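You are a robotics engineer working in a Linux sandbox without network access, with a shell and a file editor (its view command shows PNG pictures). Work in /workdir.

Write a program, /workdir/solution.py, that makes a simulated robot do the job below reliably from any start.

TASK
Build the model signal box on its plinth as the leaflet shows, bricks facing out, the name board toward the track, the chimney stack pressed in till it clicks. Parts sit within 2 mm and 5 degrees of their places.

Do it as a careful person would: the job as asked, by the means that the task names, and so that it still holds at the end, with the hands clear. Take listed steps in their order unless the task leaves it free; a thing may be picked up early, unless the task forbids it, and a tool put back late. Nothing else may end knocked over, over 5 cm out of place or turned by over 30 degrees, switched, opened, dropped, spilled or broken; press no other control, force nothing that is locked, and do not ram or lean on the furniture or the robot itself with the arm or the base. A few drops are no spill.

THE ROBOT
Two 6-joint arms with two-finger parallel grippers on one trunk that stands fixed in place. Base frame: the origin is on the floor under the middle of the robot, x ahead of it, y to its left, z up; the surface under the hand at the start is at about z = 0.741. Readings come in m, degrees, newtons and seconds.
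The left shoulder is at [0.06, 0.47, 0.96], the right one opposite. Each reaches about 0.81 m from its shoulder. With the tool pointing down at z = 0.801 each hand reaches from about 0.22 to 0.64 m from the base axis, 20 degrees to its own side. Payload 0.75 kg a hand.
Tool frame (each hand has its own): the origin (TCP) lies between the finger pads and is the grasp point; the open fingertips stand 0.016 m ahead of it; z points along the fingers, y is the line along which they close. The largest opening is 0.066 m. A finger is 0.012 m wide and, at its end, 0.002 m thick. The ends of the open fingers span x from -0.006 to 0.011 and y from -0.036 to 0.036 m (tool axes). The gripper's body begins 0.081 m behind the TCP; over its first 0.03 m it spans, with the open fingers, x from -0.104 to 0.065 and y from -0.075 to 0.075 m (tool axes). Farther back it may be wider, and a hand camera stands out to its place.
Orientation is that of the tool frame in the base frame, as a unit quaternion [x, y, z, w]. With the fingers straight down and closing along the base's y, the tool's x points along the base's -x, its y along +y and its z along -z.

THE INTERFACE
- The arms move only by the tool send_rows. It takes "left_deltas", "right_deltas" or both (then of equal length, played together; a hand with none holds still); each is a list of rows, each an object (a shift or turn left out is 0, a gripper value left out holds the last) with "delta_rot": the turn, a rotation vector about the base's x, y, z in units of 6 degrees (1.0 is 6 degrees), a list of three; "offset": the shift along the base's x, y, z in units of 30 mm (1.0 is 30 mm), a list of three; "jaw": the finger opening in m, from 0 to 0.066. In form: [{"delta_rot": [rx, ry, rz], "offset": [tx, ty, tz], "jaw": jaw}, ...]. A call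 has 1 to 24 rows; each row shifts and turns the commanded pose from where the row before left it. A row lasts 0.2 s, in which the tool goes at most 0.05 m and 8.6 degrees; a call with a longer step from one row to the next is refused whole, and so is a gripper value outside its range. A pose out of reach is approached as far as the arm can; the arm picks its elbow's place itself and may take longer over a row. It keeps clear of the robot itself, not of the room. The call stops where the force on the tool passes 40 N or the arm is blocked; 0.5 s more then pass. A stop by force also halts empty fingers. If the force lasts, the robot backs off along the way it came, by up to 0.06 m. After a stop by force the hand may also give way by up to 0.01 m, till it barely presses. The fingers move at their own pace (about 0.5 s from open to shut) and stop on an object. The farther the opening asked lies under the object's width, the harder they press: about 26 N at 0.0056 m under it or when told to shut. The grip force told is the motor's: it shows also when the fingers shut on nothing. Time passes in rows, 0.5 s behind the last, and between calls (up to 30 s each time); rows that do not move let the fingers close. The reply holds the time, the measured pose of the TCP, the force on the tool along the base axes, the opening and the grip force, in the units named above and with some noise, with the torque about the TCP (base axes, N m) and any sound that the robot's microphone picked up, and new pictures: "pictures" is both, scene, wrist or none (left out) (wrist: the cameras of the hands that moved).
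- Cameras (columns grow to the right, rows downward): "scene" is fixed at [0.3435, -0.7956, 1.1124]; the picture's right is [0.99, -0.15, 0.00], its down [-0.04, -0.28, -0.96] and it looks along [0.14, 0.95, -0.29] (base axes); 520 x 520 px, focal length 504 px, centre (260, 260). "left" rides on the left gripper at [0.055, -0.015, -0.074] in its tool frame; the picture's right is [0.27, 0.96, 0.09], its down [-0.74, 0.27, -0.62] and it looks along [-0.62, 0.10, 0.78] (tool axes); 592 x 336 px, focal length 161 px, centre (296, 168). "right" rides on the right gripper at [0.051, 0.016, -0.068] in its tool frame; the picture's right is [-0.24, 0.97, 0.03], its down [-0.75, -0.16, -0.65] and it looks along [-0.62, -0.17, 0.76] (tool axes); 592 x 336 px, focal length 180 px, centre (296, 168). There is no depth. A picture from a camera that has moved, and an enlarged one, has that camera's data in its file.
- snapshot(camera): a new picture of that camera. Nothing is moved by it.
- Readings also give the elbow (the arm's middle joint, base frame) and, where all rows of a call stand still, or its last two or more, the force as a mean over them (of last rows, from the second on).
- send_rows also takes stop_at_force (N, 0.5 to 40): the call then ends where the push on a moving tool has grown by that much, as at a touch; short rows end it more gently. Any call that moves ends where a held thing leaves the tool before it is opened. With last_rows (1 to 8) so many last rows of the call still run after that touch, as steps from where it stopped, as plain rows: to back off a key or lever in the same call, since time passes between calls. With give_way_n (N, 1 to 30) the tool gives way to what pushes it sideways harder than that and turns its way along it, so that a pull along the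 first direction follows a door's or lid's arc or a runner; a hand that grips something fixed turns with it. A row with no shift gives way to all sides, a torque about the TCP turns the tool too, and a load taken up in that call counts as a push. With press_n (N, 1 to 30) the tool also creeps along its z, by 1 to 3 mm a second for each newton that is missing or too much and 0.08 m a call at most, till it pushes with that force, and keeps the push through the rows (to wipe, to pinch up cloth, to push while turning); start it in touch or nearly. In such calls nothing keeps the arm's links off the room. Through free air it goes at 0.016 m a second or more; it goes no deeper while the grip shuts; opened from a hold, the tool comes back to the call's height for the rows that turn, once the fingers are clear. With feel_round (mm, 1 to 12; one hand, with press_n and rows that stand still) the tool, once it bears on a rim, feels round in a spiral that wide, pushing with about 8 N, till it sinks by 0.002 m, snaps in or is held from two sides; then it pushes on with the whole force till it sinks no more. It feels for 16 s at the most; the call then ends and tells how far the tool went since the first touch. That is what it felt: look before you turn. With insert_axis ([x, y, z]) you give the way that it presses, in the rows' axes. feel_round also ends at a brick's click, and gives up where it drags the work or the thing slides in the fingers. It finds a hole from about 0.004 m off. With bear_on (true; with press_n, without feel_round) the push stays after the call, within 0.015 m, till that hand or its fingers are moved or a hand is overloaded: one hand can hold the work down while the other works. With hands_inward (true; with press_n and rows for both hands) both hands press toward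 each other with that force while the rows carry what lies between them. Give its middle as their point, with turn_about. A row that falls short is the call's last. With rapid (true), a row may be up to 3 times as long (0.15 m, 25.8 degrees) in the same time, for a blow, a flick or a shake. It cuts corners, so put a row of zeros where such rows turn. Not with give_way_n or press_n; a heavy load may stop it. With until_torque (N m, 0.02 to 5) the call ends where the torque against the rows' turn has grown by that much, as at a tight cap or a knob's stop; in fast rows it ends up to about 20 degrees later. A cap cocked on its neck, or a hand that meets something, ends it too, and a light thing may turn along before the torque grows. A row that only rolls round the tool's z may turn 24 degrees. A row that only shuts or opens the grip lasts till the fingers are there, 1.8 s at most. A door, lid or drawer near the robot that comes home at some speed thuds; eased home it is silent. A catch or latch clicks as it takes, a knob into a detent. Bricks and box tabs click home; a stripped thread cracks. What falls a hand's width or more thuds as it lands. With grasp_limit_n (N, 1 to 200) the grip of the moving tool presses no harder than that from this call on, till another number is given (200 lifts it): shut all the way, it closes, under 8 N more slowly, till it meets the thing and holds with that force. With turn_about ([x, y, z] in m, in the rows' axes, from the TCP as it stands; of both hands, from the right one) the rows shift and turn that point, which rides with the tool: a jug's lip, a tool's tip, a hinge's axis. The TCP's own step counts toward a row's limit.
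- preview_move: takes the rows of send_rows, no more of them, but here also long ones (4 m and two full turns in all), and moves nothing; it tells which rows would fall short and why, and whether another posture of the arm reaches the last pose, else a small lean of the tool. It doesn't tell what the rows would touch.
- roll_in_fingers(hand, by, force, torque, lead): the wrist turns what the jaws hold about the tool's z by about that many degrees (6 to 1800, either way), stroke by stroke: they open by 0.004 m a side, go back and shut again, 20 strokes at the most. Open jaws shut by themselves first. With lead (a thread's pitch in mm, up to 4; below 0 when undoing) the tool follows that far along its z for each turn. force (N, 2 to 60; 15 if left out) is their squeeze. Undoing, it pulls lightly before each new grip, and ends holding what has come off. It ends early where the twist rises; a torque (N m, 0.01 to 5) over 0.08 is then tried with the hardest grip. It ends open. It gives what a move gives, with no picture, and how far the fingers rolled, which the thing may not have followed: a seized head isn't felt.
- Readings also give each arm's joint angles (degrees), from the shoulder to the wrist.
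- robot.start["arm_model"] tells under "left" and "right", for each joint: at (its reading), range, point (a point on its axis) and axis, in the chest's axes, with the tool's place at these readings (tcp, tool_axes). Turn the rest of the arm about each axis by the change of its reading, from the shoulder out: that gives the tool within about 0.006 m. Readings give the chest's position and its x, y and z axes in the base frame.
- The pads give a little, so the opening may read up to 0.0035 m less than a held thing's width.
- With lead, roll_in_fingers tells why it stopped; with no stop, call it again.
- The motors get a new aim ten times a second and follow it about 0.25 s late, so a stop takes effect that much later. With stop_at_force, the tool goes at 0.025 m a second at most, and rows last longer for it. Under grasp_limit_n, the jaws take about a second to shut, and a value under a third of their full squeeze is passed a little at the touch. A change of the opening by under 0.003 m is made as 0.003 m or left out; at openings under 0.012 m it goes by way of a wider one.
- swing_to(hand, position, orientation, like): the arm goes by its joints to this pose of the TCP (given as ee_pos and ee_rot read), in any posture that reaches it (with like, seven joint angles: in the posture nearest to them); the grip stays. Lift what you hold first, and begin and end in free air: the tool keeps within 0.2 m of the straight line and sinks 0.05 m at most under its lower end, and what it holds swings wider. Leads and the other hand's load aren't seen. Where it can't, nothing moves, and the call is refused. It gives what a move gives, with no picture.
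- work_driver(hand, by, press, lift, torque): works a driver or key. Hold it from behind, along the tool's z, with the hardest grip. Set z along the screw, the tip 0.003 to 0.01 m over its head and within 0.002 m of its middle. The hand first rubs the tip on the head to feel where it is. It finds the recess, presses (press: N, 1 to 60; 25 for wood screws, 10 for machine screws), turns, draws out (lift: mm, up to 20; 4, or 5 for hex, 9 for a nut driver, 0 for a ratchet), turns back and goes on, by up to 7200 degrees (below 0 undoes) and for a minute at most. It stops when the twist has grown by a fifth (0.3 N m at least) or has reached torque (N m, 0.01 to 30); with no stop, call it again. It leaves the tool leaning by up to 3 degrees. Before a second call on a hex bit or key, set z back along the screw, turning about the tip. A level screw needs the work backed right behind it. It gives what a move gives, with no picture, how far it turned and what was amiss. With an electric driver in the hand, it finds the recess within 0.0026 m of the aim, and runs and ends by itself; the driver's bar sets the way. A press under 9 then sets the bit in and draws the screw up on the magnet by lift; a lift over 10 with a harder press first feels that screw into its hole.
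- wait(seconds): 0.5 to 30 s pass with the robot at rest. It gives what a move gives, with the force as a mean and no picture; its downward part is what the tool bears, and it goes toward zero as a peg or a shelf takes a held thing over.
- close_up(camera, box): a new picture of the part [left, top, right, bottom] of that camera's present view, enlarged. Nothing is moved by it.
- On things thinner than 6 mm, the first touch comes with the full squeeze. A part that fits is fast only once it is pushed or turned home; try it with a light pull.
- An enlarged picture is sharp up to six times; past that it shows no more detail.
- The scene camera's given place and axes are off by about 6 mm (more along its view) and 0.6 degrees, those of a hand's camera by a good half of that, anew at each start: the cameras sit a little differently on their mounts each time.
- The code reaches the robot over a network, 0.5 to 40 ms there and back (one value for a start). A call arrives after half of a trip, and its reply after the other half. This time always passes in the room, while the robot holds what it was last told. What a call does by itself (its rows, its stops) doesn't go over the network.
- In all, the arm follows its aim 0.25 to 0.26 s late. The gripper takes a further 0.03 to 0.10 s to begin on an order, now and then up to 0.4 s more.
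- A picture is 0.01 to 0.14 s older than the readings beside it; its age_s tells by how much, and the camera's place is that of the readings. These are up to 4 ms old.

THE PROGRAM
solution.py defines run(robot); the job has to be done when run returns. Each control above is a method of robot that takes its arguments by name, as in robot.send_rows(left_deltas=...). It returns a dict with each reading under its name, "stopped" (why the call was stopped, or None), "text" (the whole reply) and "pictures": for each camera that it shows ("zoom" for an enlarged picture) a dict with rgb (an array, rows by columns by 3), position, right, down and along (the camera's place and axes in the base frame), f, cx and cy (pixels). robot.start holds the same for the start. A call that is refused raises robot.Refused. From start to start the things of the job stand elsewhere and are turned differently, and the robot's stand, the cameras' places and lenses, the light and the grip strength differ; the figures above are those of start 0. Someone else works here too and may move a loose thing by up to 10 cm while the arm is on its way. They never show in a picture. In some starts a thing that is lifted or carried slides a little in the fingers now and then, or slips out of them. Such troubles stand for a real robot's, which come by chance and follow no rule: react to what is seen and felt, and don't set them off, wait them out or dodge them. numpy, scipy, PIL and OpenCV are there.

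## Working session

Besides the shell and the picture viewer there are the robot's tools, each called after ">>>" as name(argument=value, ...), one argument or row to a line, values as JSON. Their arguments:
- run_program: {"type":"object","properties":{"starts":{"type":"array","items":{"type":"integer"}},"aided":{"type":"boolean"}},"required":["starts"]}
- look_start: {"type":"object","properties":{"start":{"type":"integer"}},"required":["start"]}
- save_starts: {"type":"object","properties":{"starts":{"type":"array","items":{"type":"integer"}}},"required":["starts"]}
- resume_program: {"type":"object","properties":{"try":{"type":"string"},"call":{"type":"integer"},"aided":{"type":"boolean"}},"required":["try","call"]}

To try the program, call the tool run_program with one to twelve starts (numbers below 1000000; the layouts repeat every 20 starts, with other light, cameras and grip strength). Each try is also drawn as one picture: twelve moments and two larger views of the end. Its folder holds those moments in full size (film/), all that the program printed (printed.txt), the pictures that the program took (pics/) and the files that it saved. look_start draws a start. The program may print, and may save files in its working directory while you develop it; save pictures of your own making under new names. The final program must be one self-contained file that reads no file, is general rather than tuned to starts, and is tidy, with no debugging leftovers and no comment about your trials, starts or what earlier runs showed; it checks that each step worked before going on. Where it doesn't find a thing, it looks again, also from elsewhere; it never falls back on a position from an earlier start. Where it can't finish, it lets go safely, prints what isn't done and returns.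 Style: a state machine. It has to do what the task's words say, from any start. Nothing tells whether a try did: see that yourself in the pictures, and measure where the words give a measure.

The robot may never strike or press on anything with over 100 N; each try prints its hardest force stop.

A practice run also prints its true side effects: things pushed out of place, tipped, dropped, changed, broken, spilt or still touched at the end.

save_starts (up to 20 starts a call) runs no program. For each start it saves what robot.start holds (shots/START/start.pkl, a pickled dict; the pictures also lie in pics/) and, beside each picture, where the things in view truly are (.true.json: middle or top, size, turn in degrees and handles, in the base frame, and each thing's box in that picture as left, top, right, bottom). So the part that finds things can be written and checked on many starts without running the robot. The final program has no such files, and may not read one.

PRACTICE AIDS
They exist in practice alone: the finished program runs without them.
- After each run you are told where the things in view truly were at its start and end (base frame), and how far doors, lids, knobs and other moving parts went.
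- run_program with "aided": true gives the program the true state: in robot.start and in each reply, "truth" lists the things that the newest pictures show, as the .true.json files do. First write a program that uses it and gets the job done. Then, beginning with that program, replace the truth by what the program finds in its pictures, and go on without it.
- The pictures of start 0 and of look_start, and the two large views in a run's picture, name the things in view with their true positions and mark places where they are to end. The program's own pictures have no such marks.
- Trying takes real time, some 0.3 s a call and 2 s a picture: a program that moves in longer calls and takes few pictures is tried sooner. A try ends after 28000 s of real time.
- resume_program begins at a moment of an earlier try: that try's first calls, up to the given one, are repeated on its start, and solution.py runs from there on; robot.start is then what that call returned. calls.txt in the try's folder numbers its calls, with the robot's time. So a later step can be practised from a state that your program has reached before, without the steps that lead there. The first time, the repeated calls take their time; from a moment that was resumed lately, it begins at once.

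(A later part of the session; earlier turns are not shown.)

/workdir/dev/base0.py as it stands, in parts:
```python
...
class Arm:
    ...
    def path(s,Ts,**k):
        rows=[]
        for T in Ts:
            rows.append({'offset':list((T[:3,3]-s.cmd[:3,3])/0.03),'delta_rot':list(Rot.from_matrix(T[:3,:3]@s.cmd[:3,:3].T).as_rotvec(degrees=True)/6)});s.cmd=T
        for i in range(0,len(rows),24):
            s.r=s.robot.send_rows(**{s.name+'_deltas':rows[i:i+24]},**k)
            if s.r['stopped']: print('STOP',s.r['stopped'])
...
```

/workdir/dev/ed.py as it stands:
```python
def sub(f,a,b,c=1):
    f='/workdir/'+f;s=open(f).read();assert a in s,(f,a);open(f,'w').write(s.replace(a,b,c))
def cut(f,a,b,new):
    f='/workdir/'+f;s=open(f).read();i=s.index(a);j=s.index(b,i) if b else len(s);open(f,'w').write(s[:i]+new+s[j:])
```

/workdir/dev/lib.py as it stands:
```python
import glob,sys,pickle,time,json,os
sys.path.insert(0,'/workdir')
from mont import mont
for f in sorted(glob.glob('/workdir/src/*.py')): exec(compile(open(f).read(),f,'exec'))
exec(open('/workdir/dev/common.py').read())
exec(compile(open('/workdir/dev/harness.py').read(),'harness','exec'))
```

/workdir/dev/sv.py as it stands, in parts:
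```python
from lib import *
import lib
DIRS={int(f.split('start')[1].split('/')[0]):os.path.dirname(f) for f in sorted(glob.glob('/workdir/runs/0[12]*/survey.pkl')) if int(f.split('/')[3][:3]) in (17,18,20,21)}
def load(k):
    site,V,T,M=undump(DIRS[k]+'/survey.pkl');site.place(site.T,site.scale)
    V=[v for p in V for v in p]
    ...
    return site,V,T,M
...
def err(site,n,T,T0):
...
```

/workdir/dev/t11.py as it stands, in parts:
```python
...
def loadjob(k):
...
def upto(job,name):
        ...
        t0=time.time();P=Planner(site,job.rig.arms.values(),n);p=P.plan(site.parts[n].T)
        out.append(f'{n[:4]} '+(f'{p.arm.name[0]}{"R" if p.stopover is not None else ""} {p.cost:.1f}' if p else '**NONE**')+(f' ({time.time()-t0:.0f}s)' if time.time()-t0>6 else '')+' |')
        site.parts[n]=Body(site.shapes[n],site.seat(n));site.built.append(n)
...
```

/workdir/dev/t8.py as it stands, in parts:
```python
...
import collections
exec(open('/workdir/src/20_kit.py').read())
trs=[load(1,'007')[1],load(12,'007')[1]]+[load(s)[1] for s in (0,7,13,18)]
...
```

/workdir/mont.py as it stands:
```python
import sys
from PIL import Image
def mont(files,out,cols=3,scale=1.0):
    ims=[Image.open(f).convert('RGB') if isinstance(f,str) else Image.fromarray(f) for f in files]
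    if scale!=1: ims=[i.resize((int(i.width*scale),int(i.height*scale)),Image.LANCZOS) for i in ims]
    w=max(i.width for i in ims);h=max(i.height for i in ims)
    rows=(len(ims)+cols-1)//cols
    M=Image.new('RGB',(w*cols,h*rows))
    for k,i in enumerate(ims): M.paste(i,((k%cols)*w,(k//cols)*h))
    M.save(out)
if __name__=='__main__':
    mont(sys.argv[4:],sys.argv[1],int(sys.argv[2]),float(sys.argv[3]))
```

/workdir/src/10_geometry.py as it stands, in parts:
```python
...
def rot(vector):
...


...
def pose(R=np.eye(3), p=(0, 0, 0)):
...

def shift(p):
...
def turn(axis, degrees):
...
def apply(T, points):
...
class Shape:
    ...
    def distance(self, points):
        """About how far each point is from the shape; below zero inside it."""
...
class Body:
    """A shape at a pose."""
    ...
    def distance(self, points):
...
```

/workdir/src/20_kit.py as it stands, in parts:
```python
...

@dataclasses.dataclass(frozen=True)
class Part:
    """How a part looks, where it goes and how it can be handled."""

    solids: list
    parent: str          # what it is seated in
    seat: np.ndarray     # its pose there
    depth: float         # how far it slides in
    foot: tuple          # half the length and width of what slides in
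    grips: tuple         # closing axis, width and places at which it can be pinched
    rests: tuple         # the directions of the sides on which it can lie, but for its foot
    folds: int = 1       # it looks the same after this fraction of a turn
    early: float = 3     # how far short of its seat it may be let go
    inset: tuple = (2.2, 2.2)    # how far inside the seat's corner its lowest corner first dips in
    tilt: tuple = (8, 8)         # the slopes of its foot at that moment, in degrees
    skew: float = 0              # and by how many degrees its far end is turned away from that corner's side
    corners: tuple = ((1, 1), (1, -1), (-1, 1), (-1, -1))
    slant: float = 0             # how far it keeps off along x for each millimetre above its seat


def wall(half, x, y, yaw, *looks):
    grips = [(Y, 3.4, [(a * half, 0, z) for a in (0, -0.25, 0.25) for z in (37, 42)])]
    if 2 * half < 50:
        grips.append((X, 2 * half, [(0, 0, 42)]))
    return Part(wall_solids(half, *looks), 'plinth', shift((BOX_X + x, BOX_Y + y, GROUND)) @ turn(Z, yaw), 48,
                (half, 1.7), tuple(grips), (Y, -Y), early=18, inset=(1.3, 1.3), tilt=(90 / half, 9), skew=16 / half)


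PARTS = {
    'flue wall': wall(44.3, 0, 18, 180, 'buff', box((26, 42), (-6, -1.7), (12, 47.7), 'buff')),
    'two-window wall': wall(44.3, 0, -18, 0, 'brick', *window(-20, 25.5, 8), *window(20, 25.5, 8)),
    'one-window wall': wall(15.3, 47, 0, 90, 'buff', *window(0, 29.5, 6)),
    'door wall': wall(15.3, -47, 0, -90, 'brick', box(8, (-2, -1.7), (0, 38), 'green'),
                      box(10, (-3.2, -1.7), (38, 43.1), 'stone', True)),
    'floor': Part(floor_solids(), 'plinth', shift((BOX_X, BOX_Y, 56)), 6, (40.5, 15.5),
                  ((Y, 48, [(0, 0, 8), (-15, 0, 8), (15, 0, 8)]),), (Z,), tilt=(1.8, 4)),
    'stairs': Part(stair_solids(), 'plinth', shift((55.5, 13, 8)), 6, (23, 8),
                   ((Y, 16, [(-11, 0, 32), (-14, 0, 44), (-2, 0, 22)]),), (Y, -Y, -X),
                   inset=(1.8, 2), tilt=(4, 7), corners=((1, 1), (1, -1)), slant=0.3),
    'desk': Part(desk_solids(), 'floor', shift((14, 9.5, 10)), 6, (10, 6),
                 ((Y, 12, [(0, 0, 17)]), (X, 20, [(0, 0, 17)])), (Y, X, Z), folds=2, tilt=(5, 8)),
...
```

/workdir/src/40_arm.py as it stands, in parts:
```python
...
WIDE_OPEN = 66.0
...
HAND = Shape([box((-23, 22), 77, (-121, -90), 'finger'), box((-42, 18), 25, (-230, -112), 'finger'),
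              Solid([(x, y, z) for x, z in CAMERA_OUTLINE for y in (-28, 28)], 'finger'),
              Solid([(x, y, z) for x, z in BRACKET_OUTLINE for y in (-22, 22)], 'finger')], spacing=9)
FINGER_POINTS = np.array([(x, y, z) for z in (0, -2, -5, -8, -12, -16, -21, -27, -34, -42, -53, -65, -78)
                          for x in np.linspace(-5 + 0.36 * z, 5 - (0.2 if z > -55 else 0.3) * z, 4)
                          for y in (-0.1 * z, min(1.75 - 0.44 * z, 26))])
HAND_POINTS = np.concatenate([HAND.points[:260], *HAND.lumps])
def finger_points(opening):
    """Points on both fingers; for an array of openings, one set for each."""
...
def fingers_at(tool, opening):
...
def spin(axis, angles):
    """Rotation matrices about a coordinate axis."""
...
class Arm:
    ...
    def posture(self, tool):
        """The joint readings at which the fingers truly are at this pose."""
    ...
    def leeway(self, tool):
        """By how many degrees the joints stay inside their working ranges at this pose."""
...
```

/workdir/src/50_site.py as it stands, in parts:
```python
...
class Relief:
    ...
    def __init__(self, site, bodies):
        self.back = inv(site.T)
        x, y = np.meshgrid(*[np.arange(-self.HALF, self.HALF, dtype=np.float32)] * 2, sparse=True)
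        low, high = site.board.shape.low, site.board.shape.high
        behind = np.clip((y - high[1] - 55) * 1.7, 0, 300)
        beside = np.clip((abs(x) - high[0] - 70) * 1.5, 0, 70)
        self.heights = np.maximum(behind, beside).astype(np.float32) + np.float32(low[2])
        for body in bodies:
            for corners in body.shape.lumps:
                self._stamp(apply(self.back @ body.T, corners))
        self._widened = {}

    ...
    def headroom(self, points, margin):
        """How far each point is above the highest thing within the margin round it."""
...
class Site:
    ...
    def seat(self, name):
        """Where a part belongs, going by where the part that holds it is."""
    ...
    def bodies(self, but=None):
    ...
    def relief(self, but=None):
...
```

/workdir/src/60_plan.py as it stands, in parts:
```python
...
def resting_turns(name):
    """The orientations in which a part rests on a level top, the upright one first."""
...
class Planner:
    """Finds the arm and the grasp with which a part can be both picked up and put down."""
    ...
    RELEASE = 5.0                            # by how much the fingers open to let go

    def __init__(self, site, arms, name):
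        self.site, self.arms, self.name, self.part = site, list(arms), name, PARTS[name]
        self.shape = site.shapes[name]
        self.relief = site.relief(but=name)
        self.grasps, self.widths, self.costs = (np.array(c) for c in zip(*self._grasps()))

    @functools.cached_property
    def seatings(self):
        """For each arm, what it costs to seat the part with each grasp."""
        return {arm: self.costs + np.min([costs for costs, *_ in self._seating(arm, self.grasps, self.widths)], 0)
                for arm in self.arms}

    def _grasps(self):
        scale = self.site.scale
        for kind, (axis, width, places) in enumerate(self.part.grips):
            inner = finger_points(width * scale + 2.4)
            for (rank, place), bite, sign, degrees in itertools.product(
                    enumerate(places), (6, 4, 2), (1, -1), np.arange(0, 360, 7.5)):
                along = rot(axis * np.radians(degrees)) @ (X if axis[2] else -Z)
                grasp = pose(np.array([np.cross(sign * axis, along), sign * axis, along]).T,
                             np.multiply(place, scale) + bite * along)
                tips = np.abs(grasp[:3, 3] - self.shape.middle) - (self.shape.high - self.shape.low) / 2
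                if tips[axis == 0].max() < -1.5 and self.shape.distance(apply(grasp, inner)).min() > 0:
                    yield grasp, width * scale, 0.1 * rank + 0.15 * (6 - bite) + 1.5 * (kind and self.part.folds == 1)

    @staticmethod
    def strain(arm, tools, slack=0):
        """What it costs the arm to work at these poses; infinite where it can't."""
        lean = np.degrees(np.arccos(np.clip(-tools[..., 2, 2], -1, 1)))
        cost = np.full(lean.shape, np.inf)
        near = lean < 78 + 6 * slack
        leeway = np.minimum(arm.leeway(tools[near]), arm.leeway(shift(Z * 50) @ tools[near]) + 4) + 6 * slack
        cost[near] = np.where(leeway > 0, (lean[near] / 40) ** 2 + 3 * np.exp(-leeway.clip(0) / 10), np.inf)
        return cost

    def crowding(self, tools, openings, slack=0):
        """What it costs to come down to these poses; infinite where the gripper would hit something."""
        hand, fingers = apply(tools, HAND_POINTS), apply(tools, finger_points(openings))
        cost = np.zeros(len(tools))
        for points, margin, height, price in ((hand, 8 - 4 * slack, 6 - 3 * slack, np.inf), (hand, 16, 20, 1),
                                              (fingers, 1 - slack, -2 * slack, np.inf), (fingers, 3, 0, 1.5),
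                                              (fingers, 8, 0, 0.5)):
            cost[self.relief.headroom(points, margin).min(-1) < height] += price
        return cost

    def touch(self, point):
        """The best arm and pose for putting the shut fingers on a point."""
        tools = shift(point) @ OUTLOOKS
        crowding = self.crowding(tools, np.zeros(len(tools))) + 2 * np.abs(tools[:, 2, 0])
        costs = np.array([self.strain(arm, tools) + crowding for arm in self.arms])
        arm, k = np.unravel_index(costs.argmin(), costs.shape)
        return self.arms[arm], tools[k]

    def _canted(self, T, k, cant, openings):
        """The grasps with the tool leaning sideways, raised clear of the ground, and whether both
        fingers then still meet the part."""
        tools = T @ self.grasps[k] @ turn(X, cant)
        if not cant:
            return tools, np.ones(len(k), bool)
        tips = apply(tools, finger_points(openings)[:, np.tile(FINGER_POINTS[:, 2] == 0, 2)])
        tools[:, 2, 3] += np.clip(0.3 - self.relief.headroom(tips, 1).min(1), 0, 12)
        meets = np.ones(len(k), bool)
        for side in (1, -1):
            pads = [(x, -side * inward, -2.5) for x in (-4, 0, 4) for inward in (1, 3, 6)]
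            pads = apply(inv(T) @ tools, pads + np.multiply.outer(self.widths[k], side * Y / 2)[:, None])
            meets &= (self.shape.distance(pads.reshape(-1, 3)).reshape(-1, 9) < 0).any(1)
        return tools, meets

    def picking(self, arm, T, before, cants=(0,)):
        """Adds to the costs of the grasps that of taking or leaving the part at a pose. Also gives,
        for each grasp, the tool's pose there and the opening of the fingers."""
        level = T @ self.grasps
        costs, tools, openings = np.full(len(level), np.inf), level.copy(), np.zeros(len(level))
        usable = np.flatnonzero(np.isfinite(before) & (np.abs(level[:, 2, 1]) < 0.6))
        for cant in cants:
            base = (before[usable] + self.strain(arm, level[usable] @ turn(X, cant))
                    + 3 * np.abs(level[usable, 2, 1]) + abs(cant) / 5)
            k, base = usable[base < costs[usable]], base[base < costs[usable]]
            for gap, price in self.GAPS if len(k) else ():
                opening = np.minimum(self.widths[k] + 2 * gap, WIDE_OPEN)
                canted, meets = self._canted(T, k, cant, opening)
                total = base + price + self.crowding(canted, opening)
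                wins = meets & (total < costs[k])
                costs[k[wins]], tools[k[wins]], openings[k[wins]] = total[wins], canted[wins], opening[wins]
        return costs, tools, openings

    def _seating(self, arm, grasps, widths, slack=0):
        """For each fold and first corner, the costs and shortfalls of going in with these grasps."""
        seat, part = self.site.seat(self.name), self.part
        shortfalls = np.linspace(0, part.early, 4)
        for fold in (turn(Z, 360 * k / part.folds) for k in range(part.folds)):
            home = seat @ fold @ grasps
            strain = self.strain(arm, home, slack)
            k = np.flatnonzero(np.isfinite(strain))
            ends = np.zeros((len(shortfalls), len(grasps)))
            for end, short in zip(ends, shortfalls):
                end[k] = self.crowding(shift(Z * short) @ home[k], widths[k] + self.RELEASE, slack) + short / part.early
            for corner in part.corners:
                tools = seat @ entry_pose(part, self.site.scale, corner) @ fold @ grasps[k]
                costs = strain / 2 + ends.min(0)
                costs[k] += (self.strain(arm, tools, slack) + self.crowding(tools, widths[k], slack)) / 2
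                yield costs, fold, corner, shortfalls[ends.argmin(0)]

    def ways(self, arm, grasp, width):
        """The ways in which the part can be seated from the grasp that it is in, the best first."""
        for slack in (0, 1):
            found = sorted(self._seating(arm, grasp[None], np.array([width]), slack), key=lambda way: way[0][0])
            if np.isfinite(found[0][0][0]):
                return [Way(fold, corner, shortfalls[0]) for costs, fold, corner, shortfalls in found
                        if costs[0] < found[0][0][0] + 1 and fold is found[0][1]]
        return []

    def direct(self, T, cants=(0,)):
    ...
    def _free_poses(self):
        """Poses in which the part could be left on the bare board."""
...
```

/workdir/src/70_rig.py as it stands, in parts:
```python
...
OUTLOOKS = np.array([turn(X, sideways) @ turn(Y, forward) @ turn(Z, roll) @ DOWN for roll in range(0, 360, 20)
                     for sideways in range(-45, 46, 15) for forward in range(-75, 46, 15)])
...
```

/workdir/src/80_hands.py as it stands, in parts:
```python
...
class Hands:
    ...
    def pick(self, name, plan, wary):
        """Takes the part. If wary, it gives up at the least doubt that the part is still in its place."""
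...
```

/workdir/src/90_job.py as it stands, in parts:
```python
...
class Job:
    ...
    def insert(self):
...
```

```bash
cd /workdir/dev && export OMP_NUM_THREADS=1 && cat > t27.py <<'E'
from t11 import *
import lib
ims=[]
for a in sys.argv[1:]:
    k,q=a.split(':');k=int(k);n=[x for x in PARTS if x.startswith(q)][0]
    job=loadjob(k);upto(job,n);site=job.site;b=site.parts[n];P=Planner(site,job.rig.arms.values(),n)
    print(k,n,b.middle,'X',b.T[:3,0],'Y',b.T[:3,1],'Z',b.T[:3,2],'plinth',site.T[:3,3])
    for arm in P.arms:
        level=b.T@P.grasps;st=P.strain(arm,level);lw=arm.leeway(level);lean=np.degrees(np.arccos(-level[:,2,2]))
        cr=P.crowding(level,np.minimum(P.widths+8,66))
        i=np.flatnonzero(np.isfinite(cr))
        j=i[lw[i].argmax()] if len(i) else None
        print('  ',arm.name,'dist',np.linalg.norm((b.middle-arm.shoulder)[:2]).round(),'n',len(level),'strain ok',np.isfinite(st).sum(),'crowd ok',len(i),'pick',P.picking(arm,b.T,P.costs,P.CANTS)[0].min(),*(() if j is None else ('best leeway',lw[j].round(1),'lean',lean[j].round(),np.degrees(arm.posture(level[j])))))
    H=site.relief().heights;im=cv2.applyColorMap(np.clip((H+12)*3,0,255).astype(np.uint8),cv2.COLORMAP_VIRIDIS)
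    for p,c in [(b.middle,(0,0,255))]+[(a.shoulder,(255,255,255)) for a in P.arms]:
        cv2.circle(im,tuple((apply(inv(site.T),p)[:2]+800).astype(int)),8 if c[0] else 70,c,2)
    ims.append(np.ascontiguousarray(im[400:1100,250:1350][::-1,:,::-1]))
mont(ims,'/tmp/a.png',3,.5)
E
python t27.py 4:floor 5:floor 14:floor 17:floor 7:chim 18:chim
```

```text
4 floor [628.81  75.45 760.01] X [-0.96 -0.28  0.  ] Y [ 0.28 -0.96 -0.  ] Z [ 0. -0.  1.] plinth [441.95  -8.43 752.58]
   left dist 692.0 n 864 strain ok 0 crowd ok 96 pick 6.22879328551143 best leeway -5.3 lean 15.0 [-32.3   71.31  24.66  -8.74  96.28 134.22]
   right dist 788.0 n 864 strain ok 0 crowd ok 96 pick inf best leeway -4.8 lean 7.0 [43.15 70.51 25.22  0.31 77.93 26.54]
5 floor [587.21 -12.3  766.77] X [ 0.11  0.99 -0.  ] Y [-0.99  0.11 -0.  ] Z [-0.  0.  1.] plinth [428.31 -35.89 759.02]
   left dist 715.0 n 864 strain ok 0 crowd ok 185 pick 8.475415798353833 best leeway -5.3 lean 15.0 [ -38.34   70.89   24.74  -14.03   77.64 -115.03]
   right dist 698.0 n 864 strain ok 0 crowd ok 185 pick 5.533240575049543 best leeway -3.4 lean 52.0 [ 29.7   69.35  42.49  58.3   48.14 -87.7 ]
14 floor [593.28 240.3  754.54] X [-0.78  0.63 -0.01] Y [-0.63 -0.78 -0.01] Z [-0.01  0.    1.  ] plinth [460.56 -60.22 746.82]
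   left dist 581.0 n 864 strain ok 114 crowd ok 132 pick 0.8431059786458729 best leeway 19.0 lean 23.0 [-21.33  46.97  77.92 -11.75  32.3   27.9 ]
   right dist 888.0 n 864 strain ok 0 crowd ok 132 pick inf best leeway -6.2 lean 0.0 [52.19 72.17 24.03 -2.39 82.8  89.18]
17 floor [603.73 143.39 747.83] X [ 0.18  0.98 -0.07] Y [-0.91  0.19  0.37] Z [ 0.38 -0.    0.92] plinth [410.09   0.8  743.2 ]
   left dist 634.0 n 864 strain ok 0 crowd ok 0 pick inf
   right dist 820.0 n 864 strain ok 0 crowd ok 0 pick inf
7 chimney [650.42 185.38 756.51] X [-0.81  0.58 -0.02] Y [-0.02 -0.06 -1.  ] Z [-0.58 -0.81  0.07] plinth [430.79 -49.77 762.74]
   left dist 655.0 n 520 strain ok 0 crowd ok 0 pick inf
   right dist 882.0 n 520 strain ok 0 crowd ok 0 pick inf
18 chimney [414.94 505.75 748.52] X [-0.68 -0.74 -0.01] Y [ 0.05 -0.03 -1.  ] Z [ 0.74 -0.68  0.06] plinth [344.61 117.35 752.7 ]
   left dist 357.0 n 504 strain ok 93 crowd ok 0 pick inf
   right dist 1038.0 n 504 strain ok 0 crowd ok 0 pick inf
```

View /tmp/a.png

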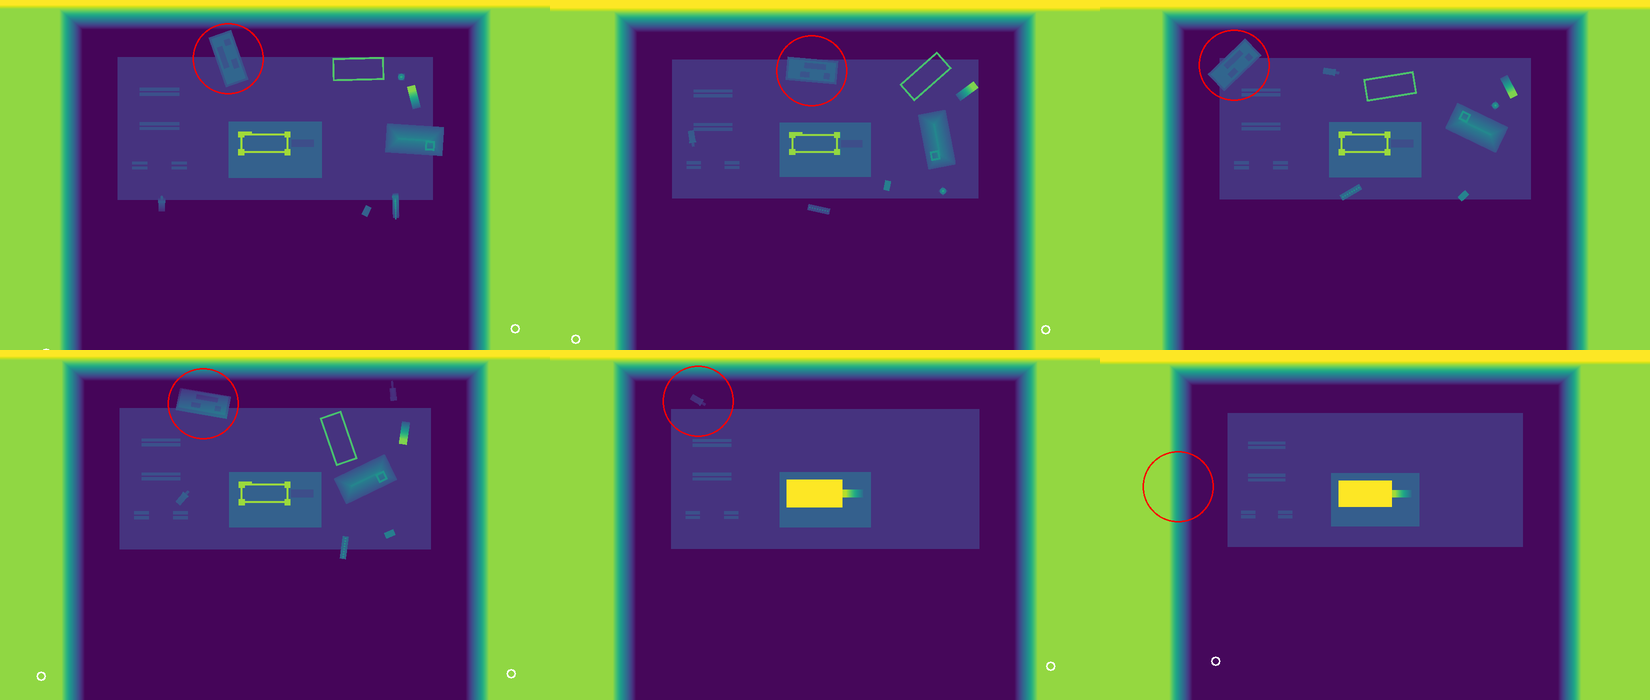

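```bash
cd /workdir && ls shots/ shots/14 shots/14/pics | head -50; python mont.py /tmp/a.png 4 0.75 shots/{4,5,7,14,17,18,2,10}/pics/*scene.png; cat /tmp/o1
```

```text
shots/:
0
1
10
11
12
13
14
15
16
17
18
19
2
3
4
5
6
7
8
9

shots/14:
pics
start.pkl

shots/14/pics:
000_left.json
000_left.png
000_left.true.json
000_right.json
000_right.png
000_right.true.json
000_scene.json
000_scene.png
000_scene.true.json
0 roof 0:1 2.34 | floo 0:1 2.10 | cabi 0:4 1.44 | stai 0:3 1.43 | leve 0:1 1.56 **1/180** | stov 0:2 1.94 | two- 0:2 1.67 | flue 0:2 1.00 | desk 0:1 1.73 | door 2:2 1.44 | chim 0:1 1.74 | one- 0:4 1.07 | 69
1 roof 0:2 2.32 | floo 0:4 1.97 | cabi 0:1 1.41 | stai 0:2 1.69 | leve 0:2 1.69 | stov 0:2 1.76 | two- 0:1 1.76 | flue 0:3 1.76 | desk 0:0 1.81 | door 0:2 1.60 | chim 0:5 1.43 | one- 0:2 1.45 | 64
2 roof 0:1 2.30 | floo 0:2 2.07 | cabi 0:3 1.62 | stai 0:4 1.47 | leve 0:2 1.57 | stov 0:2 2.20 | two- 0:0 1.67 | flue 0:3 1.85 | desk 0:3 1.98 | door 0:3 1.81 | chim 0:5 1.50 | one- 0:2 1.69 | 66
```

View /tmp/a.png

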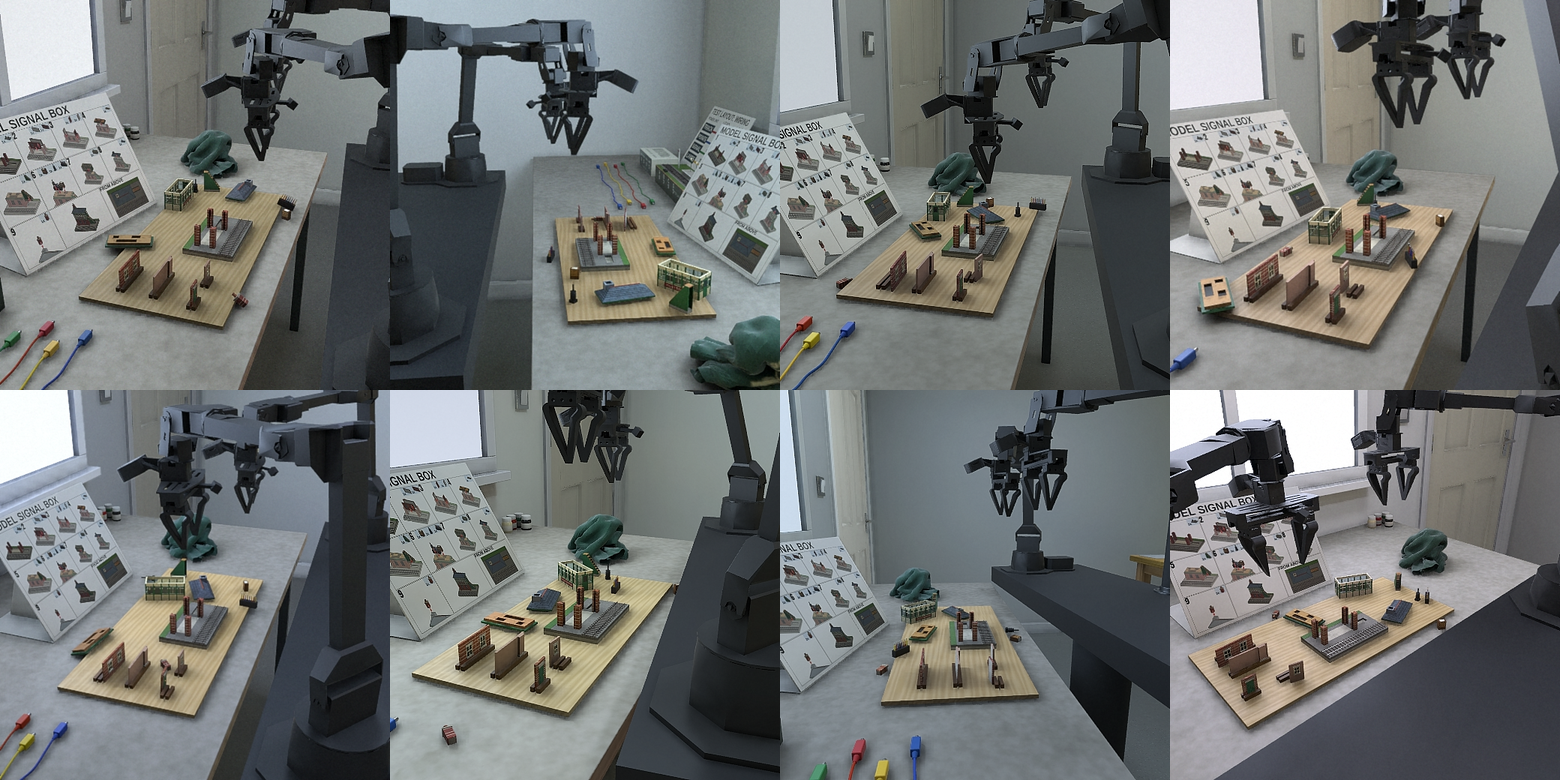

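```bash
cd /workdir/dev && export OMP_NUM_THREADS=1 && cat > t28.py <<'E'
from t11 import *
for a in sys.argv[1:]:
    k,q=a.split(':');k=int(k);n=[x for x in PARTS if x.startswith(q)][0]
    job=loadjob(k);upto(job,n);site=job.site;b=site.parts[n];P=Planner(site,job.rig.arms.values(),n)
    F=P._free_poses();print(k,n,'free',len(F),'seat yaw',np.degrees(np.arctan2(site.T[1,0],site.T[0,0])))
    for arm in P.arms:
        s=P.seatings[arm];i=np.flatnonzero(np.isfinite(s));G=P.grasps
        desc=lambda i:sorted({(int(G[j,1,1]),round(np.degrees(np.arctan2(G[j,0,2],-G[j,2,2])))) for j in i})
        c=P.picking(arm,b.T,P.costs,P.CANTS)[0]
        print('  ',arm.name,'seat',s.min().round(1),desc(i),'\n      pick',desc(np.flatnonzero(np.isfinite(c))))
    on=[i for i,T in enumerate(F) if P.direct(T)];print('  onward',len(on))
    for arm in P.arms:
        c=P.picking(arm,b.T,P.costs,P.CANTS)[0]
        pl=[i for i,T in enumerate(F) if np.isfinite(P.picking(arm,T,c)[0].min())];print('  place',arm.name,len(pl),len(set(pl)&set(on)))
E
python t28.py 4:floor 5:floor 14:floor 16:floor
```

```text
4 floor free 87 seat yaw -92.9781130422212
   left seat 1.3 [(-1, 8), (-1, 15), (-1, 22), (-1, 30), (-1, 38), (-1, 45), (-1, 53), (-1, 60), (1, 8), (1, 15), (1, 22), (1, 30), (1, 38), (1, 45), (1, 53), (1, 60), (1, 67), (1, 75)] 
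      pick [(-1, -53), (-1, -45), (-1, -38)]
   right seat 1.4 [(-1, -68), (-1, -60), (-1, -53), (-1, -45), (-1, -38), (-1, -30), (-1, -23), (-1, -15), (1, -60), (1, -53), (1, -45), (1, -38), (1, -30), (1, -23), (1, -15), (1, -7)] 
      pick []
  onward 24
  place left 7 0
  place right 0 0
5 floor free 99 seat yaw -91.11254294026499
   left seat 1.3 [(-1, 8), (-1, 15), (-1, 22), (-1, 30), (-1, 38), (-1, 45), (-1, 53), (-1, 60), (1, 8), (1, 15), (1, 22), (1, 30), (1, 38), (1, 45), (1, 53), (1, 60), (1, 67), (1, 75)] 
      pick [(-1, -53), (-1, -45), (1, -38)]
   right seat 1.1 [(-1, -75), (-1, -68), (-1, -60), (-1, -53), (-1, -45), (-1, -38), (-1, -30), (-1, -23), (-1, -15), (-1, -7), (-1, 0), (1, -60), (1, -53), (1, -45), (1, -38), (1, -30), (1, -23), (1, -15), (1, -7), (1, 0)] 
      pick [(-1, 30), (-1, 38), (1, 30), (1, 38), (1, 45), (1, 53)]
  onward 17
  place left 7 0
  place right 9 0
14 floor free 19 seat yaw -82.718135430515
   left seat 1.8 [(-1, 15), (-1, 22), (-1, 30), (-1, 38), (-1, 45), (-1, 53), (-1, 60), (1, 22), (1, 30), (1, 38), (1, 45), (1, 53), (1, 60), (1, 67)] 
      pick [(-1, -45), (-1, -38), (-1, -30), (-1, -23), (-1, -15), (-1, -7), (-1, 0), (-1, 8), (1, -30), (1, -23), (1, -15), (1, -7), (1, 0), (1, 8)]
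   right seat 1.3 [(-1, -75), (-1, -68), (-1, -60), (-1, -53), (-1, -45), (-1, -38), (-1, -30), (-1, -23), (-1, -15), (-1, -7), (-1, 0), (1, -60), (1, -53), (1, -45), (1, -38), (1, -30), (1, -23), (1, -15), (1, -7), (1, 0)] 
      pick []
  onward 6
  place left 1 0
  place right 0 0
16 floor free 68 seat yaw -85.43924729139438
   left seat 0.7 [(-1, -23), (-1, -15), (-1, -7), (-1, 0), (-1, 8), (-1, 15), (-1, 22), (-1, 30), (-1, 38), (-1, 45), (-1, 53), (-1, 60), (1, -23), (1, -15), (1, -7), (1, 0), (1, 8), (1, 15), (1, 22), (1, 30), (1, 38), (1, 45), (1, 53), (1, 60), (1, 67), (1, 75)] 
      pick [(1, 45), (1, 53)]
   right seat 2.2 [(-1, -75), (-1, -68), (-1, -60), (-1, -53), (-1, -45), (-1, -38), (-1, -30), (1, -53), (1, -45), (1, -38), (1, -30), (1, -23)] 
      pick [(-1, -45), (-1, -38), (-1, -30), (-1, -23), (-1, -15), (1, -38), (1, -30), (1, -23), (1, -15), (1, -7)]
  onward 24
  place left 3 3
  place right 3 3
```

```bash
cd /workdir/dev && export OMP_NUM_THREADS=1 && cp -r ../src /tmp/src_bak1 && python - <<'E'
import sys; sys.path.insert(0,'/workdir/dev')
from ed import *
f='src/60_plan.py'
cut(f,'@dataclasses.dataclass\nclass Plan:','    @staticmethod\n    def strain','''@dataclasses.dataclass
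class Plan:
    """How a hand takes a part."""

    cost: float
    arm: Arm
    width: float
    pick: np.ndarray     # the tool's pose as it takes the part
    opening: float       # of the fingers as they come round the part


@dataclasses.dataclass
class Way:
    """How a held part goes into its seat."""

    cost: float
    fold: np.ndarray     # which of its like turns it takes there
    corner: tuple        # the corner that goes in first
    shortfall: float     # how far above its seat it is let go


@dataclasses.dataclass
class Stopover:
    """Where a held part is put down, to be taken anew."""

    cost: float
    T: np.ndarray


@dataclasses.dataclass
class Meeting:
    """Where a held part is handed over, and how the other hand takes it."""

    cost: float
    T: np.ndarray
    taker: Plan


def cheapest(options):
    return min((option for option in options if option and option.cost < np.inf),
               key=lambda option: option.cost, default=None)


class Planner:
    """Finds the arms and grasps with which a part gets from where it lies into its seat."""

    GAPS = ((12, 0.0), (7, 0.4), (4, 1.5), (2.5, 3.5))   # room beside each open finger, and what it costs
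    CANTS = (0, 6, -6, 12, -12, 18, -18, 25, -25, 33, -33)
    RELEASE = 5.0                                        # by how much the fingers open to let go
    DETOUR = 3.0                                         # what any change of grasp costs
    FAIR = 6.0                                           # under this cost, no detour is looked for

    def __init__(self, site, arms, name):
        self.site, self.arms, self.name, self.part = site, list(arms), name, PARTS[name]
        self.shape = site.shapes[name]
        self.relief = site.relief(but=name)
        self.grasps, self.widths, self.costs = (np.array(c) for c in zip(*self._grasps()))

    def _grasps(self):
        scale = self.site.scale
        for kind, (axis, width, places) in enumerate(self.part.grips):
            inner = finger_points(width * scale + 2.4)
            for (rank, place), bite, sign, degrees in itertools.product(
                    enumerate(places), (6, 4, 2), (1, -1), np.arange(0, 360, 7.5)):
                along = rot(axis * np.radians(degrees)) @ (X if axis[2] else -Z)
                grasp = pose(np.array([np.cross(sign * axis, along), sign * axis, along]).T,
                             np.multiply(place, scale) + bite * along)
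                room = np.maximum((self.shape.high - self.shape.low) / 2 - 1.5, 3.5)
                within = (np.abs(grasp[:3, 3] - self.shape.middle) < room)[axis == 0].all()
                if within and self.shape.distance(apply(grasp, inner)).min() > 0:
                    yield grasp, width * scale, 0.1 * rank + 0.15 * (6 - bite) + 1.5 * (kind and self.part.folds == 1)

''')
cut(f,'    def _canted(self','    def picking','''    def _canted(self, T, k, cant, openings):
        """The grasps with the tool leaning sideways and raised clear of the ground, and what that costs;
        infinite where the fingers then miss the part."""
        tools = T @ self.grasps[k] @ turn(X, cant)
        tips = apply(tools, finger_points(openings)[:, np.tile(FINGER_POINTS[:, 2] == 0, 2)])
        rise = np.clip(0.3 - self.relief.headroom(tips, 1).min(1), 0, 4 + abs(cant) / 2)
        tools[:, 2, 3] += rise
        costs = abs(cant) / 5 + rise / 3
        for side in (1, -1):
            pads = list(itertools.product((-4, 0, 4), (-side, -3 * side, -6 * side), (-2, -2 - abs(cant) / 3)))
            pads = apply(inv(T) @ tools, pads + np.multiply.outer(self.widths[k], side * Y / 2)[:, None])
            costs[(self.shape.distance(pads.reshape(-1, 3)).reshape(len(k), -1) > 0).all(1) & (costs > 0)] = np.inf
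        return tools, costs

''')
cut(f,'        usable = np.flatnonzero(np.isfinite(before)','    def _seating','''        for cant in cants:
            k = np.flatnonzero((before + abs(cant) / 5 < costs) & (np.abs(level[:, 2, 1]) < 0.6))
            base = before[k] + self.strain(arm, level[k] @ turn(X, cant)) + 3 * np.abs(level[k, 2, 1])
            for gap, price in self.GAPS:
                k, base = k[base + price < costs[k]], base[base + price < costs[k]]
                if len(k):
                    opening = np.minimum(self.widths[k] + 2 * gap, WIDE_OPEN)
                    canted, extra = self._canted(T, k, cant, opening)
                    total = base + price + extra + self.crowding(canted, opening)
                    wins = total < costs[k]
                    costs[k[wins]], tools[k[wins]], openings[k[wins]] = total[wins], canted[wins], opening[wins]
        return costs, tools, openings

''')
cut(f,'    def ways(self',None,'''    @functools.cached_property
    def seatings(self):
        """For each arm, what it costs to seat the part with each grasp."""
        return {arm: self.costs + np.min([costs for costs, *_ in self._seating(arm, self.grasps, self.widths)], 0)
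                for arm in self.arms}

    @functools.cached_property
    def free_poses(self):
        """Poses in which the part could be left on the bare board."""
        dice, board, rests = np.random.default_rng(0), self.site.board, resting_turns(self.name)
        poses = dice.choice(rests[:1] * len(rests) + rests[1:], 12000) @ shift(-self.shape.middle)
        poses[:, :3] = spin(2, dice.uniform(0, 2 * np.pi, len(poses))) @ poses[:, :3]
        poses[:, :2, 3] += dice.uniform(board.shape.low[:2] + 24, board.shape.high[:2] - 18, (len(poses), 2))
        poses[:, 2, 3] -= apply(poses, self.shape.corners)[..., 2].min(1)
        shadows = apply(board.T, apply(poses, np.r_[self.shape.corners, self.shape.points[:60]]) * (1, 1, 0))
        return board.T @ poses[self.relief.headroom(shadows, 8).min(1) > -1][:300]

    @functools.cached_property
    def prospects(self):
        """What it costs to get the part seated, with stopovers if need be: from each arm's grasps, and from
        each of the free poses."""
        leaving = {arm: np.array([self.picking(arm, T, 0 * self.costs)[0] for T in self.free_poses]) for arm in self.arms}
        ahead = self.seatings
        for _ in range(4):
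            resting = self.DETOUR + np.min([(leaving[arm] + ahead[arm]).min(1) for arm in self.arms], 0)
            ahead = {arm: np.minimum(ahead[arm], self.costs + (leaving[arm].T + resting).min(1)) for arm in self.arms}
        return ahead, resting

    def _picks(self, T, ahead, cants):
        """The ways to take the part at a pose, the best first, given what each grasp costs from there on."""
        plans = []
        for arm in self.arms:
            costs, tools, openings = self.picking(arm, T, ahead[arm], cants)
            plans += [Plan(costs[k], arm, self.widths[k], tools[k], openings[k]) for k in np.flatnonzero(costs < np.inf)]
        return sorted(plans, key=lambda plan: plan.cost)

    def plan(self, T):
        """The best way to take the part at a pose."""
        plans = self._picks(T, self.seatings, (0,))
        if not plans or plans[0].cost > self.FAIR:
            plans = self._picks(T, self.prospects[0], self.CANTS)
        if not plans or plans[0].cost > 3 * self.FAIR:
            for plan in self._picks(T, dict.fromkeys(self.arms, self.costs), self.CANTS)[:120:4]:
                if meeting := self.meeting(plan.arm, inv(T) @ plan.pick, plan.width):
                    plans.append(dataclasses.replace(plan, cost=plan.cost + meeting.cost))
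        return cheapest(plans)

    # What can be done with the part once an arm has it in a grasp of some width

    def ways(self, arm, grasp, width):
        """The ways in which it can be seated, the best first."""
        for slack in (0, 1):
            ways = [Way(costs[0] + 2 * slack, fold, corner, shortfalls[0])
                    for costs, fold, corner, shortfalls in self._seating(arm, grasp[None], np.array([width]), slack)]
            if best := cheapest(ways):
                return sorted((way for way in ways if way.cost < best.cost + 1 and way.fold is best.fold),
                              key=lambda way: way.cost)
        return []

    def stopover(self, arm, grasp, width):
        tools = self.free_poses @ grasp
        costs = np.min([self.strain(arm, tools, slack) + 3 * slack
                        + self.crowding(tools, np.full(len(tools), width + self.RELEASE), slack) for slack in (0, 1)], 0)
        return cheapest(map(Stopover, costs + np.minimum(self.prospects[1], 100), self.free_poses))

    def meeting(self, arm, grasp, width):
        taker, = set(self.arms) - {arm}
        ahead, openings = self.prospects[0][taker], np.minimum(self.widths + 22, WIDE_OPEN)
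        k = np.flatnonzero((ahead < np.inf) & (self.grasps[:, :3, 2] @ grasp[:3, 2] < 0.3))
        for points, gap in ((finger_points(self.widths), 6), (finger_points(openings), 6),
                            (np.tile(HAND_POINTS, (len(openings), 1, 1)), 20)):
            for body in (Body(HAND, grasp), *fingers_at(grasp, width), *fingers_at(grasp, width + 12)):
                spread = apply(self.grasps[k], points[k])
                k = k[body.distance(spread.reshape(-1, 3)).reshape(spread.shape[:2]).min(1) > gap]
        poses = OUTLOOKS @ inv(grasp)
        poses[:, :3, 3] = self.site.board.middle + Z * 150 - poses[:, :3, :3] @ self.shape.middle
        giving, meetings = self.strain(arm, poses @ grasp) + 2 * self.DETOUR, []
        for cost, T in zip(giving[giving < np.inf], poses[giving < np.inf]) if len(k) else ():
            costs = cost + ahead[k] + self.strain(taker, T @ self.grasps[k])
            best = k[costs.argmin()]
            meetings.append(Meeting(costs.min(), T, Plan(0, taker, self.widths[best], T @ self.grasps[best], openings[best])))
        return cheapest(meetings)
''')
cut('src/50_site.py','        low, high = site.board.shape.low','        for body in bodies:\n            for corners','''        low, high = site.board.shape.low, site.board.shape.high
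        loose = apply(self.back, [body.middle for body in site.bodies()])
        behind = np.clip((y - max(high[1] + 55, loose[:, 1].max() + 40)) * 1.7, 0, 300)
        left, right = min(low[0], loose[:, 0].min()), max(high[0], loose[:, 0].max())
        beside = np.clip((np.maximum(left - x, x - right) - 70) * 1.5, 0, 70)
        self.heights = (np.maximum(behind, beside) + low[2]).astype(np.float32)
''')
sub('src/20_kit.py','''    grips = [(Y, 3.4, [(a * half, 0, z) for a in (0, -0.25, 0.25) for z in (37, 42)])]
''','''    grips = [(Y, 3.4, [(a * half, 0, z) for a in (0, -0.25, 0.25) for z in (37, 42)]),
             (Z, 47.7, [(a * half, 0, 23.85) for a in (-0.6, 0.6)])]
''')
sub('dev/t11.py','{"R" if p.stopover is not None else ""}','{"R" if "prospects" in vars(P) else ""}')
E
python t11.py 4 5 14 17 7 18 2 10 19; cat /tmp/o1 | grep -o '^[0-9]* \|[a-z-]* [0-9:]* [0-9.-]* \*\*[0-9/]*\*\*\|[a-z-]* [0-9:]* \(0\.\|1\.0\)[0-9]*' | tr '\n' ' '
```

```text
4 flue l 1.7 | two- l 1.4 | one- l 2.9 | door l 1.2 | floo lR 14.8 | stai r 1.0 | desk r 1.1 | stov r 2.5 | leve r 2.7 | cabi r 2.1 | roof r 2.0 | chim l 3.5 |
5 flue l 1.9 | two- l 1.3 | one- l 4.0 | door l 1.6 | floo rR 13.3 | stai r 0.8 | desk r 0.7 | stov r 1.2 | leve r 3.5 | cabi r 2.0 | roof r 1.4 | chim l 3.7 |
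14 flue l 3.9 | two- l 2.2 | one- lR 5.9 (9s) | door l 2.6 | floo lR 7.4 (7s) | stai r 2.8 | desk r 0.9 | stov r 1.7 | leve r 3.1 | cabi r 3.5 | roof r 1.6 | chim lR 16.1 |
17 flue l 1.0 | two- l 0.7 | one- l 2.5 | door l 1.3 | floo lR 17.2 (6s) | stai r 1.3 | desk r 0.9 | stov rR 8.8 | leve r 2.2 | cabi r 5.9 | roof r 2.1 | chim l 4.4 |
7 flue l 2.9 | two- l 1.7 | one- l 4.1 | door l 1.9 | floo rR 7.5 | stai r 0.8 | desk r 0.7 | stov r 1.0 | leve r 2.4 | cabi r 1.6 | roof r 1.5 | chim **NONE** |
18 flue l 0.4 | two- l 0.2 | one- l 1.1 | door l 1.1 | floo l 1.2 | stai r 1.5 | desk l 1.9 | stov r 3.7 | leve l 2.8 | cabi l 2.4 | roof l 2.2 | chim l 3.1 |
2 flue l 1.0 | two- l 1.0 | one- l 2.1 | door l 1.3 | floo rR 6.8 (8s) | stai r 0.9 | desk l 5.7 | stov l 3.8 | leve lR 7.0 (8s) | cabi r 1.0 | roof r 1.4 | chim lR 16.1 |
10 flue l 4.5 | two- l 1.9 | one- r 2.0 | door l 2.6 | floo r 1.9 | stai r 0.5 | desk r 0.6 | stov r 0.9 | leve r 1.5 | cabi r 0.4 | roof r 1.2 | chim rR 14.1 |
19 flue l 0.7 | two- l 0.7 | one- l 2.1 | door l 1.2 | floo l 1.9 | stai r 0.6 | desk r 0.7 | stov r 1.3 | leve r 2.3 | cabi r 1.3 | roof r 1.6 | chim rR 9.4 |
0  leve 0:1 1.56 **1/180** flue 0:2 1.00 one- 0:4 1.07 1  2  3  4  leve 0:4 1.57 **0/180** door 0:6 1.14 **4/7** 5  
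```

```bash
cd /workdir/dev && export OMP_NUM_THREADS=1; pgrep -f t23; cat > t28.py <<'E'
from t11 import *
for a in sys.argv[1:]:
    k,q=a.split(':');k=int(k);n=[x for x in PARTS if x.startswith(q)][0]
    job=loadjob(k);upto(job,n);site=job.site;b=site.parts[n];P=Planner(site,job.rig.arms.values(),n)
    print(k,n,apply(inv(site.T),b.middle),'board',site.board.shape.high,'Z',(inv(site.T)@b.T)[:3,2],'low',apply(inv(site.T)@b.T,b.shape.corners)[:,2].min())
    for p in P._picks(b.T,dict.fromkeys(P.arms,P.costs),P.CANTS)[:2]+[P.plan(b.T)]:
      if p:
        t=p.pick[None];print('  ',p.arm.name,round(p.cost,1),'strain',P.strain(p.arm,t),'crowd',P.crowding(t,np.array([p.opening])),'open',round(p.opening),'lean',np.degrees(np.arccos(-t[0,2,2])).round(),'cant',np.degrees(np.arcsin(t[0,2,1])).round(),np.degrees(p.arm.posture(t[0])),'dist',np.linalg.norm((b.middle-p.arm.shoulder)[:2]).round())
    if k==7:
      arm=P.arms[0]
      for c in P.CANTS:
        t=b.T@P.grasps@turn(X,c);s=P.strain(arm,t);i=np.flatnonzero(np.isfinite(s)&(abs((b.T@P.grasps)[:,2,1])<.6))
        if len(i): o=P.widths[i]+8;tt,e=P._canted(b.T,i,c,o);print(c,len(i),s[i].min(),e.min(),P.crowding(tt,o).min(),P.relief.headroom(apply(tt,finger_points(o)),1).min(1).max())
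E
python t28.py 7:chim 14:chim 2:chim 10:chim 17:floor 4:floor 5:floor
```

```text
6495
7 chimney [-253.65  197.97   -6.24] board [308.29 181.12   8.67] Z [ 0.86 -0.51  0.07] low -13.088706629164479
18 14 2.4320674088510095 4.262258336685621 inf -4.722548390967859
-18 14 2.310161904211704 4.262258336685621 inf -5.556502561445541
25 24 1.7189189628360069 6.094693150253132 inf -3.8269477756978176
-25 24 1.668618476648483 6.094693150253132 inf -3.569739430265713
33 34 1.6130437696605116 8.010663088291789 inf -4.409798999869167
-33 32 1.631357562890614 8.157785441338273 inf -3.7894506755658313
14 chimney [-88.08 155.76   6.57] board [310.9  182.66   8.74] Z [ 0.99 -0.15  0.01] low -0.27465033758908497
   left 8.7 strain [3.18] crowd [0.] open 26 lean 35.0 cant -16.0 [ -33.95   63.79   48.7   -22.93   34.88 -111.04] dist 689.0
   left 8.9 strain [3.31] crowd [0.] open 36 lean 42.0 cant 15.0 [-32.5   62.99  52.2  -37.51  31.76  80.54] dist 689.0
   left 16.1 strain [3.18] crowd [0.] open 26 lean 35.0 cant -16.0 [ -33.95   63.79   48.7   -22.93   34.88 -111.04] dist 689.0
2 chimney [-169.24  196.6    -3.7 ] board [302.14 177.51   8.5 ] Z [ 0.9  -0.43  0.07] low -10.44428629860175
   left 9.9 strain [2.11] crowd [2.] open 19 lean 19.0 cant -19.0 [-28.78  61.33  50.2   -4.88  51.46 -81.4 ] dist 640.0
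   left 10.2 strain [2.39] crowd [2.] open 19 lean 22.0 cant -19.0 [-26.15  62.4   48.8  -14.87  53.45 -75.03] dist 640.0
   left 16.1 strain [2.11] crowd [2.] open 19 lean 19.0 cant -19.0 [-28.78  61.33  50.2   -4.88  51.46 -81.4 ] dist 640.0
10 chimney [-65.8  200.98  -3.83] board [296.39 174.13   8.34] Z [-0.76 -0.64  0.08] low -10.601886851347547
   right 10.2 strain [2.82] crowd [0.5] open 25 lean 26.0 cant 25.0 [39.87 63.8  43.79 -5.   45.38 94.88] dist 674.0
   right 10.3 strain [2.87] crowd [0.5] open 25 lean 26.0 cant 25.0 [37.38 63.98 43.56  5.69 45.65 88.54] dist 674.0
   right 14.1 strain [2.99] crowd [0.5] open 25 lean 27.0 cant 25.0 [ 42.35  64.26  43.23 -15.52  46.43 101.02] dist 674.0
17 floor [-143.76  192.77    4.63] board [310.97 182.69   8.75] Z [0.   0.38 0.92] low -10.938769180655438
   left 10.2 strain [3.6] crowd [0.] open 66 lean 38.0 cant 3.0 [-20.4   64.88  48.9  -39.48  59.22 -94.35] dist 634.0
   left 10.2 strain [3.94] crowd [0.] open 66 lean 45.0 cant -5.0 [-19.37  64.85  51.65 -48.31  57.85  89.58] dist 634.0
   left 17.2 strain [3.33] crowd [0.] open 66 lean 32.0 cant 1.0 [-20.69  64.99  45.49 -30.55  62.43 -97.61] dist 634.0
4 floor [-93.48 182.25   7.43] board [315.2  185.18   8.86] Z [0. 0. 1.] low -0.5285427810718898
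   left 7.8 strain [3.33] crowd [0.] open 66 lean 39.0 cant -9.0 [-43.52  63.67  46.69  38.27  45.97 -73.91] dist 692.0
   left 8.1 strain [3.37] crowd [0.] open 66 lean 39.0 cant -9.0 [-43.42  63.86  46.3   38.1   46.07 -73.63] dist 692.0
   left 14.8 strain [3.33] crowd [0.] open 66 lean 39.0 cant -9.0 [-43.52  63.67  46.69  38.27  45.97 -73.91] dist 692.0
5 floor [-26.67 158.42   7.75] board [305.87 179.7    8.6 ] Z [-0. -0.  1.] low 0.058304803595776576
   right 6.1 strain [3.97] crowd [0.] open 66 lean 45.0 cant -4.0 [ 32.58  64.88  47.68  46.92  40.46 -78.65] dist 698.0
   right 6.4 strain [4.03] crowd [0.] open 66 lean 45.0 cant -4.0 [ 32.69  65.13  47.15  46.66  40.57 -78.24] dist 698.0
   right 13.3 strain [3.97] crowd [0.] open 66 lean 45.0 cant -4.0 [ 32.58  64.88  47.68  46.92  40.46 -78.65] dist 698.0
```

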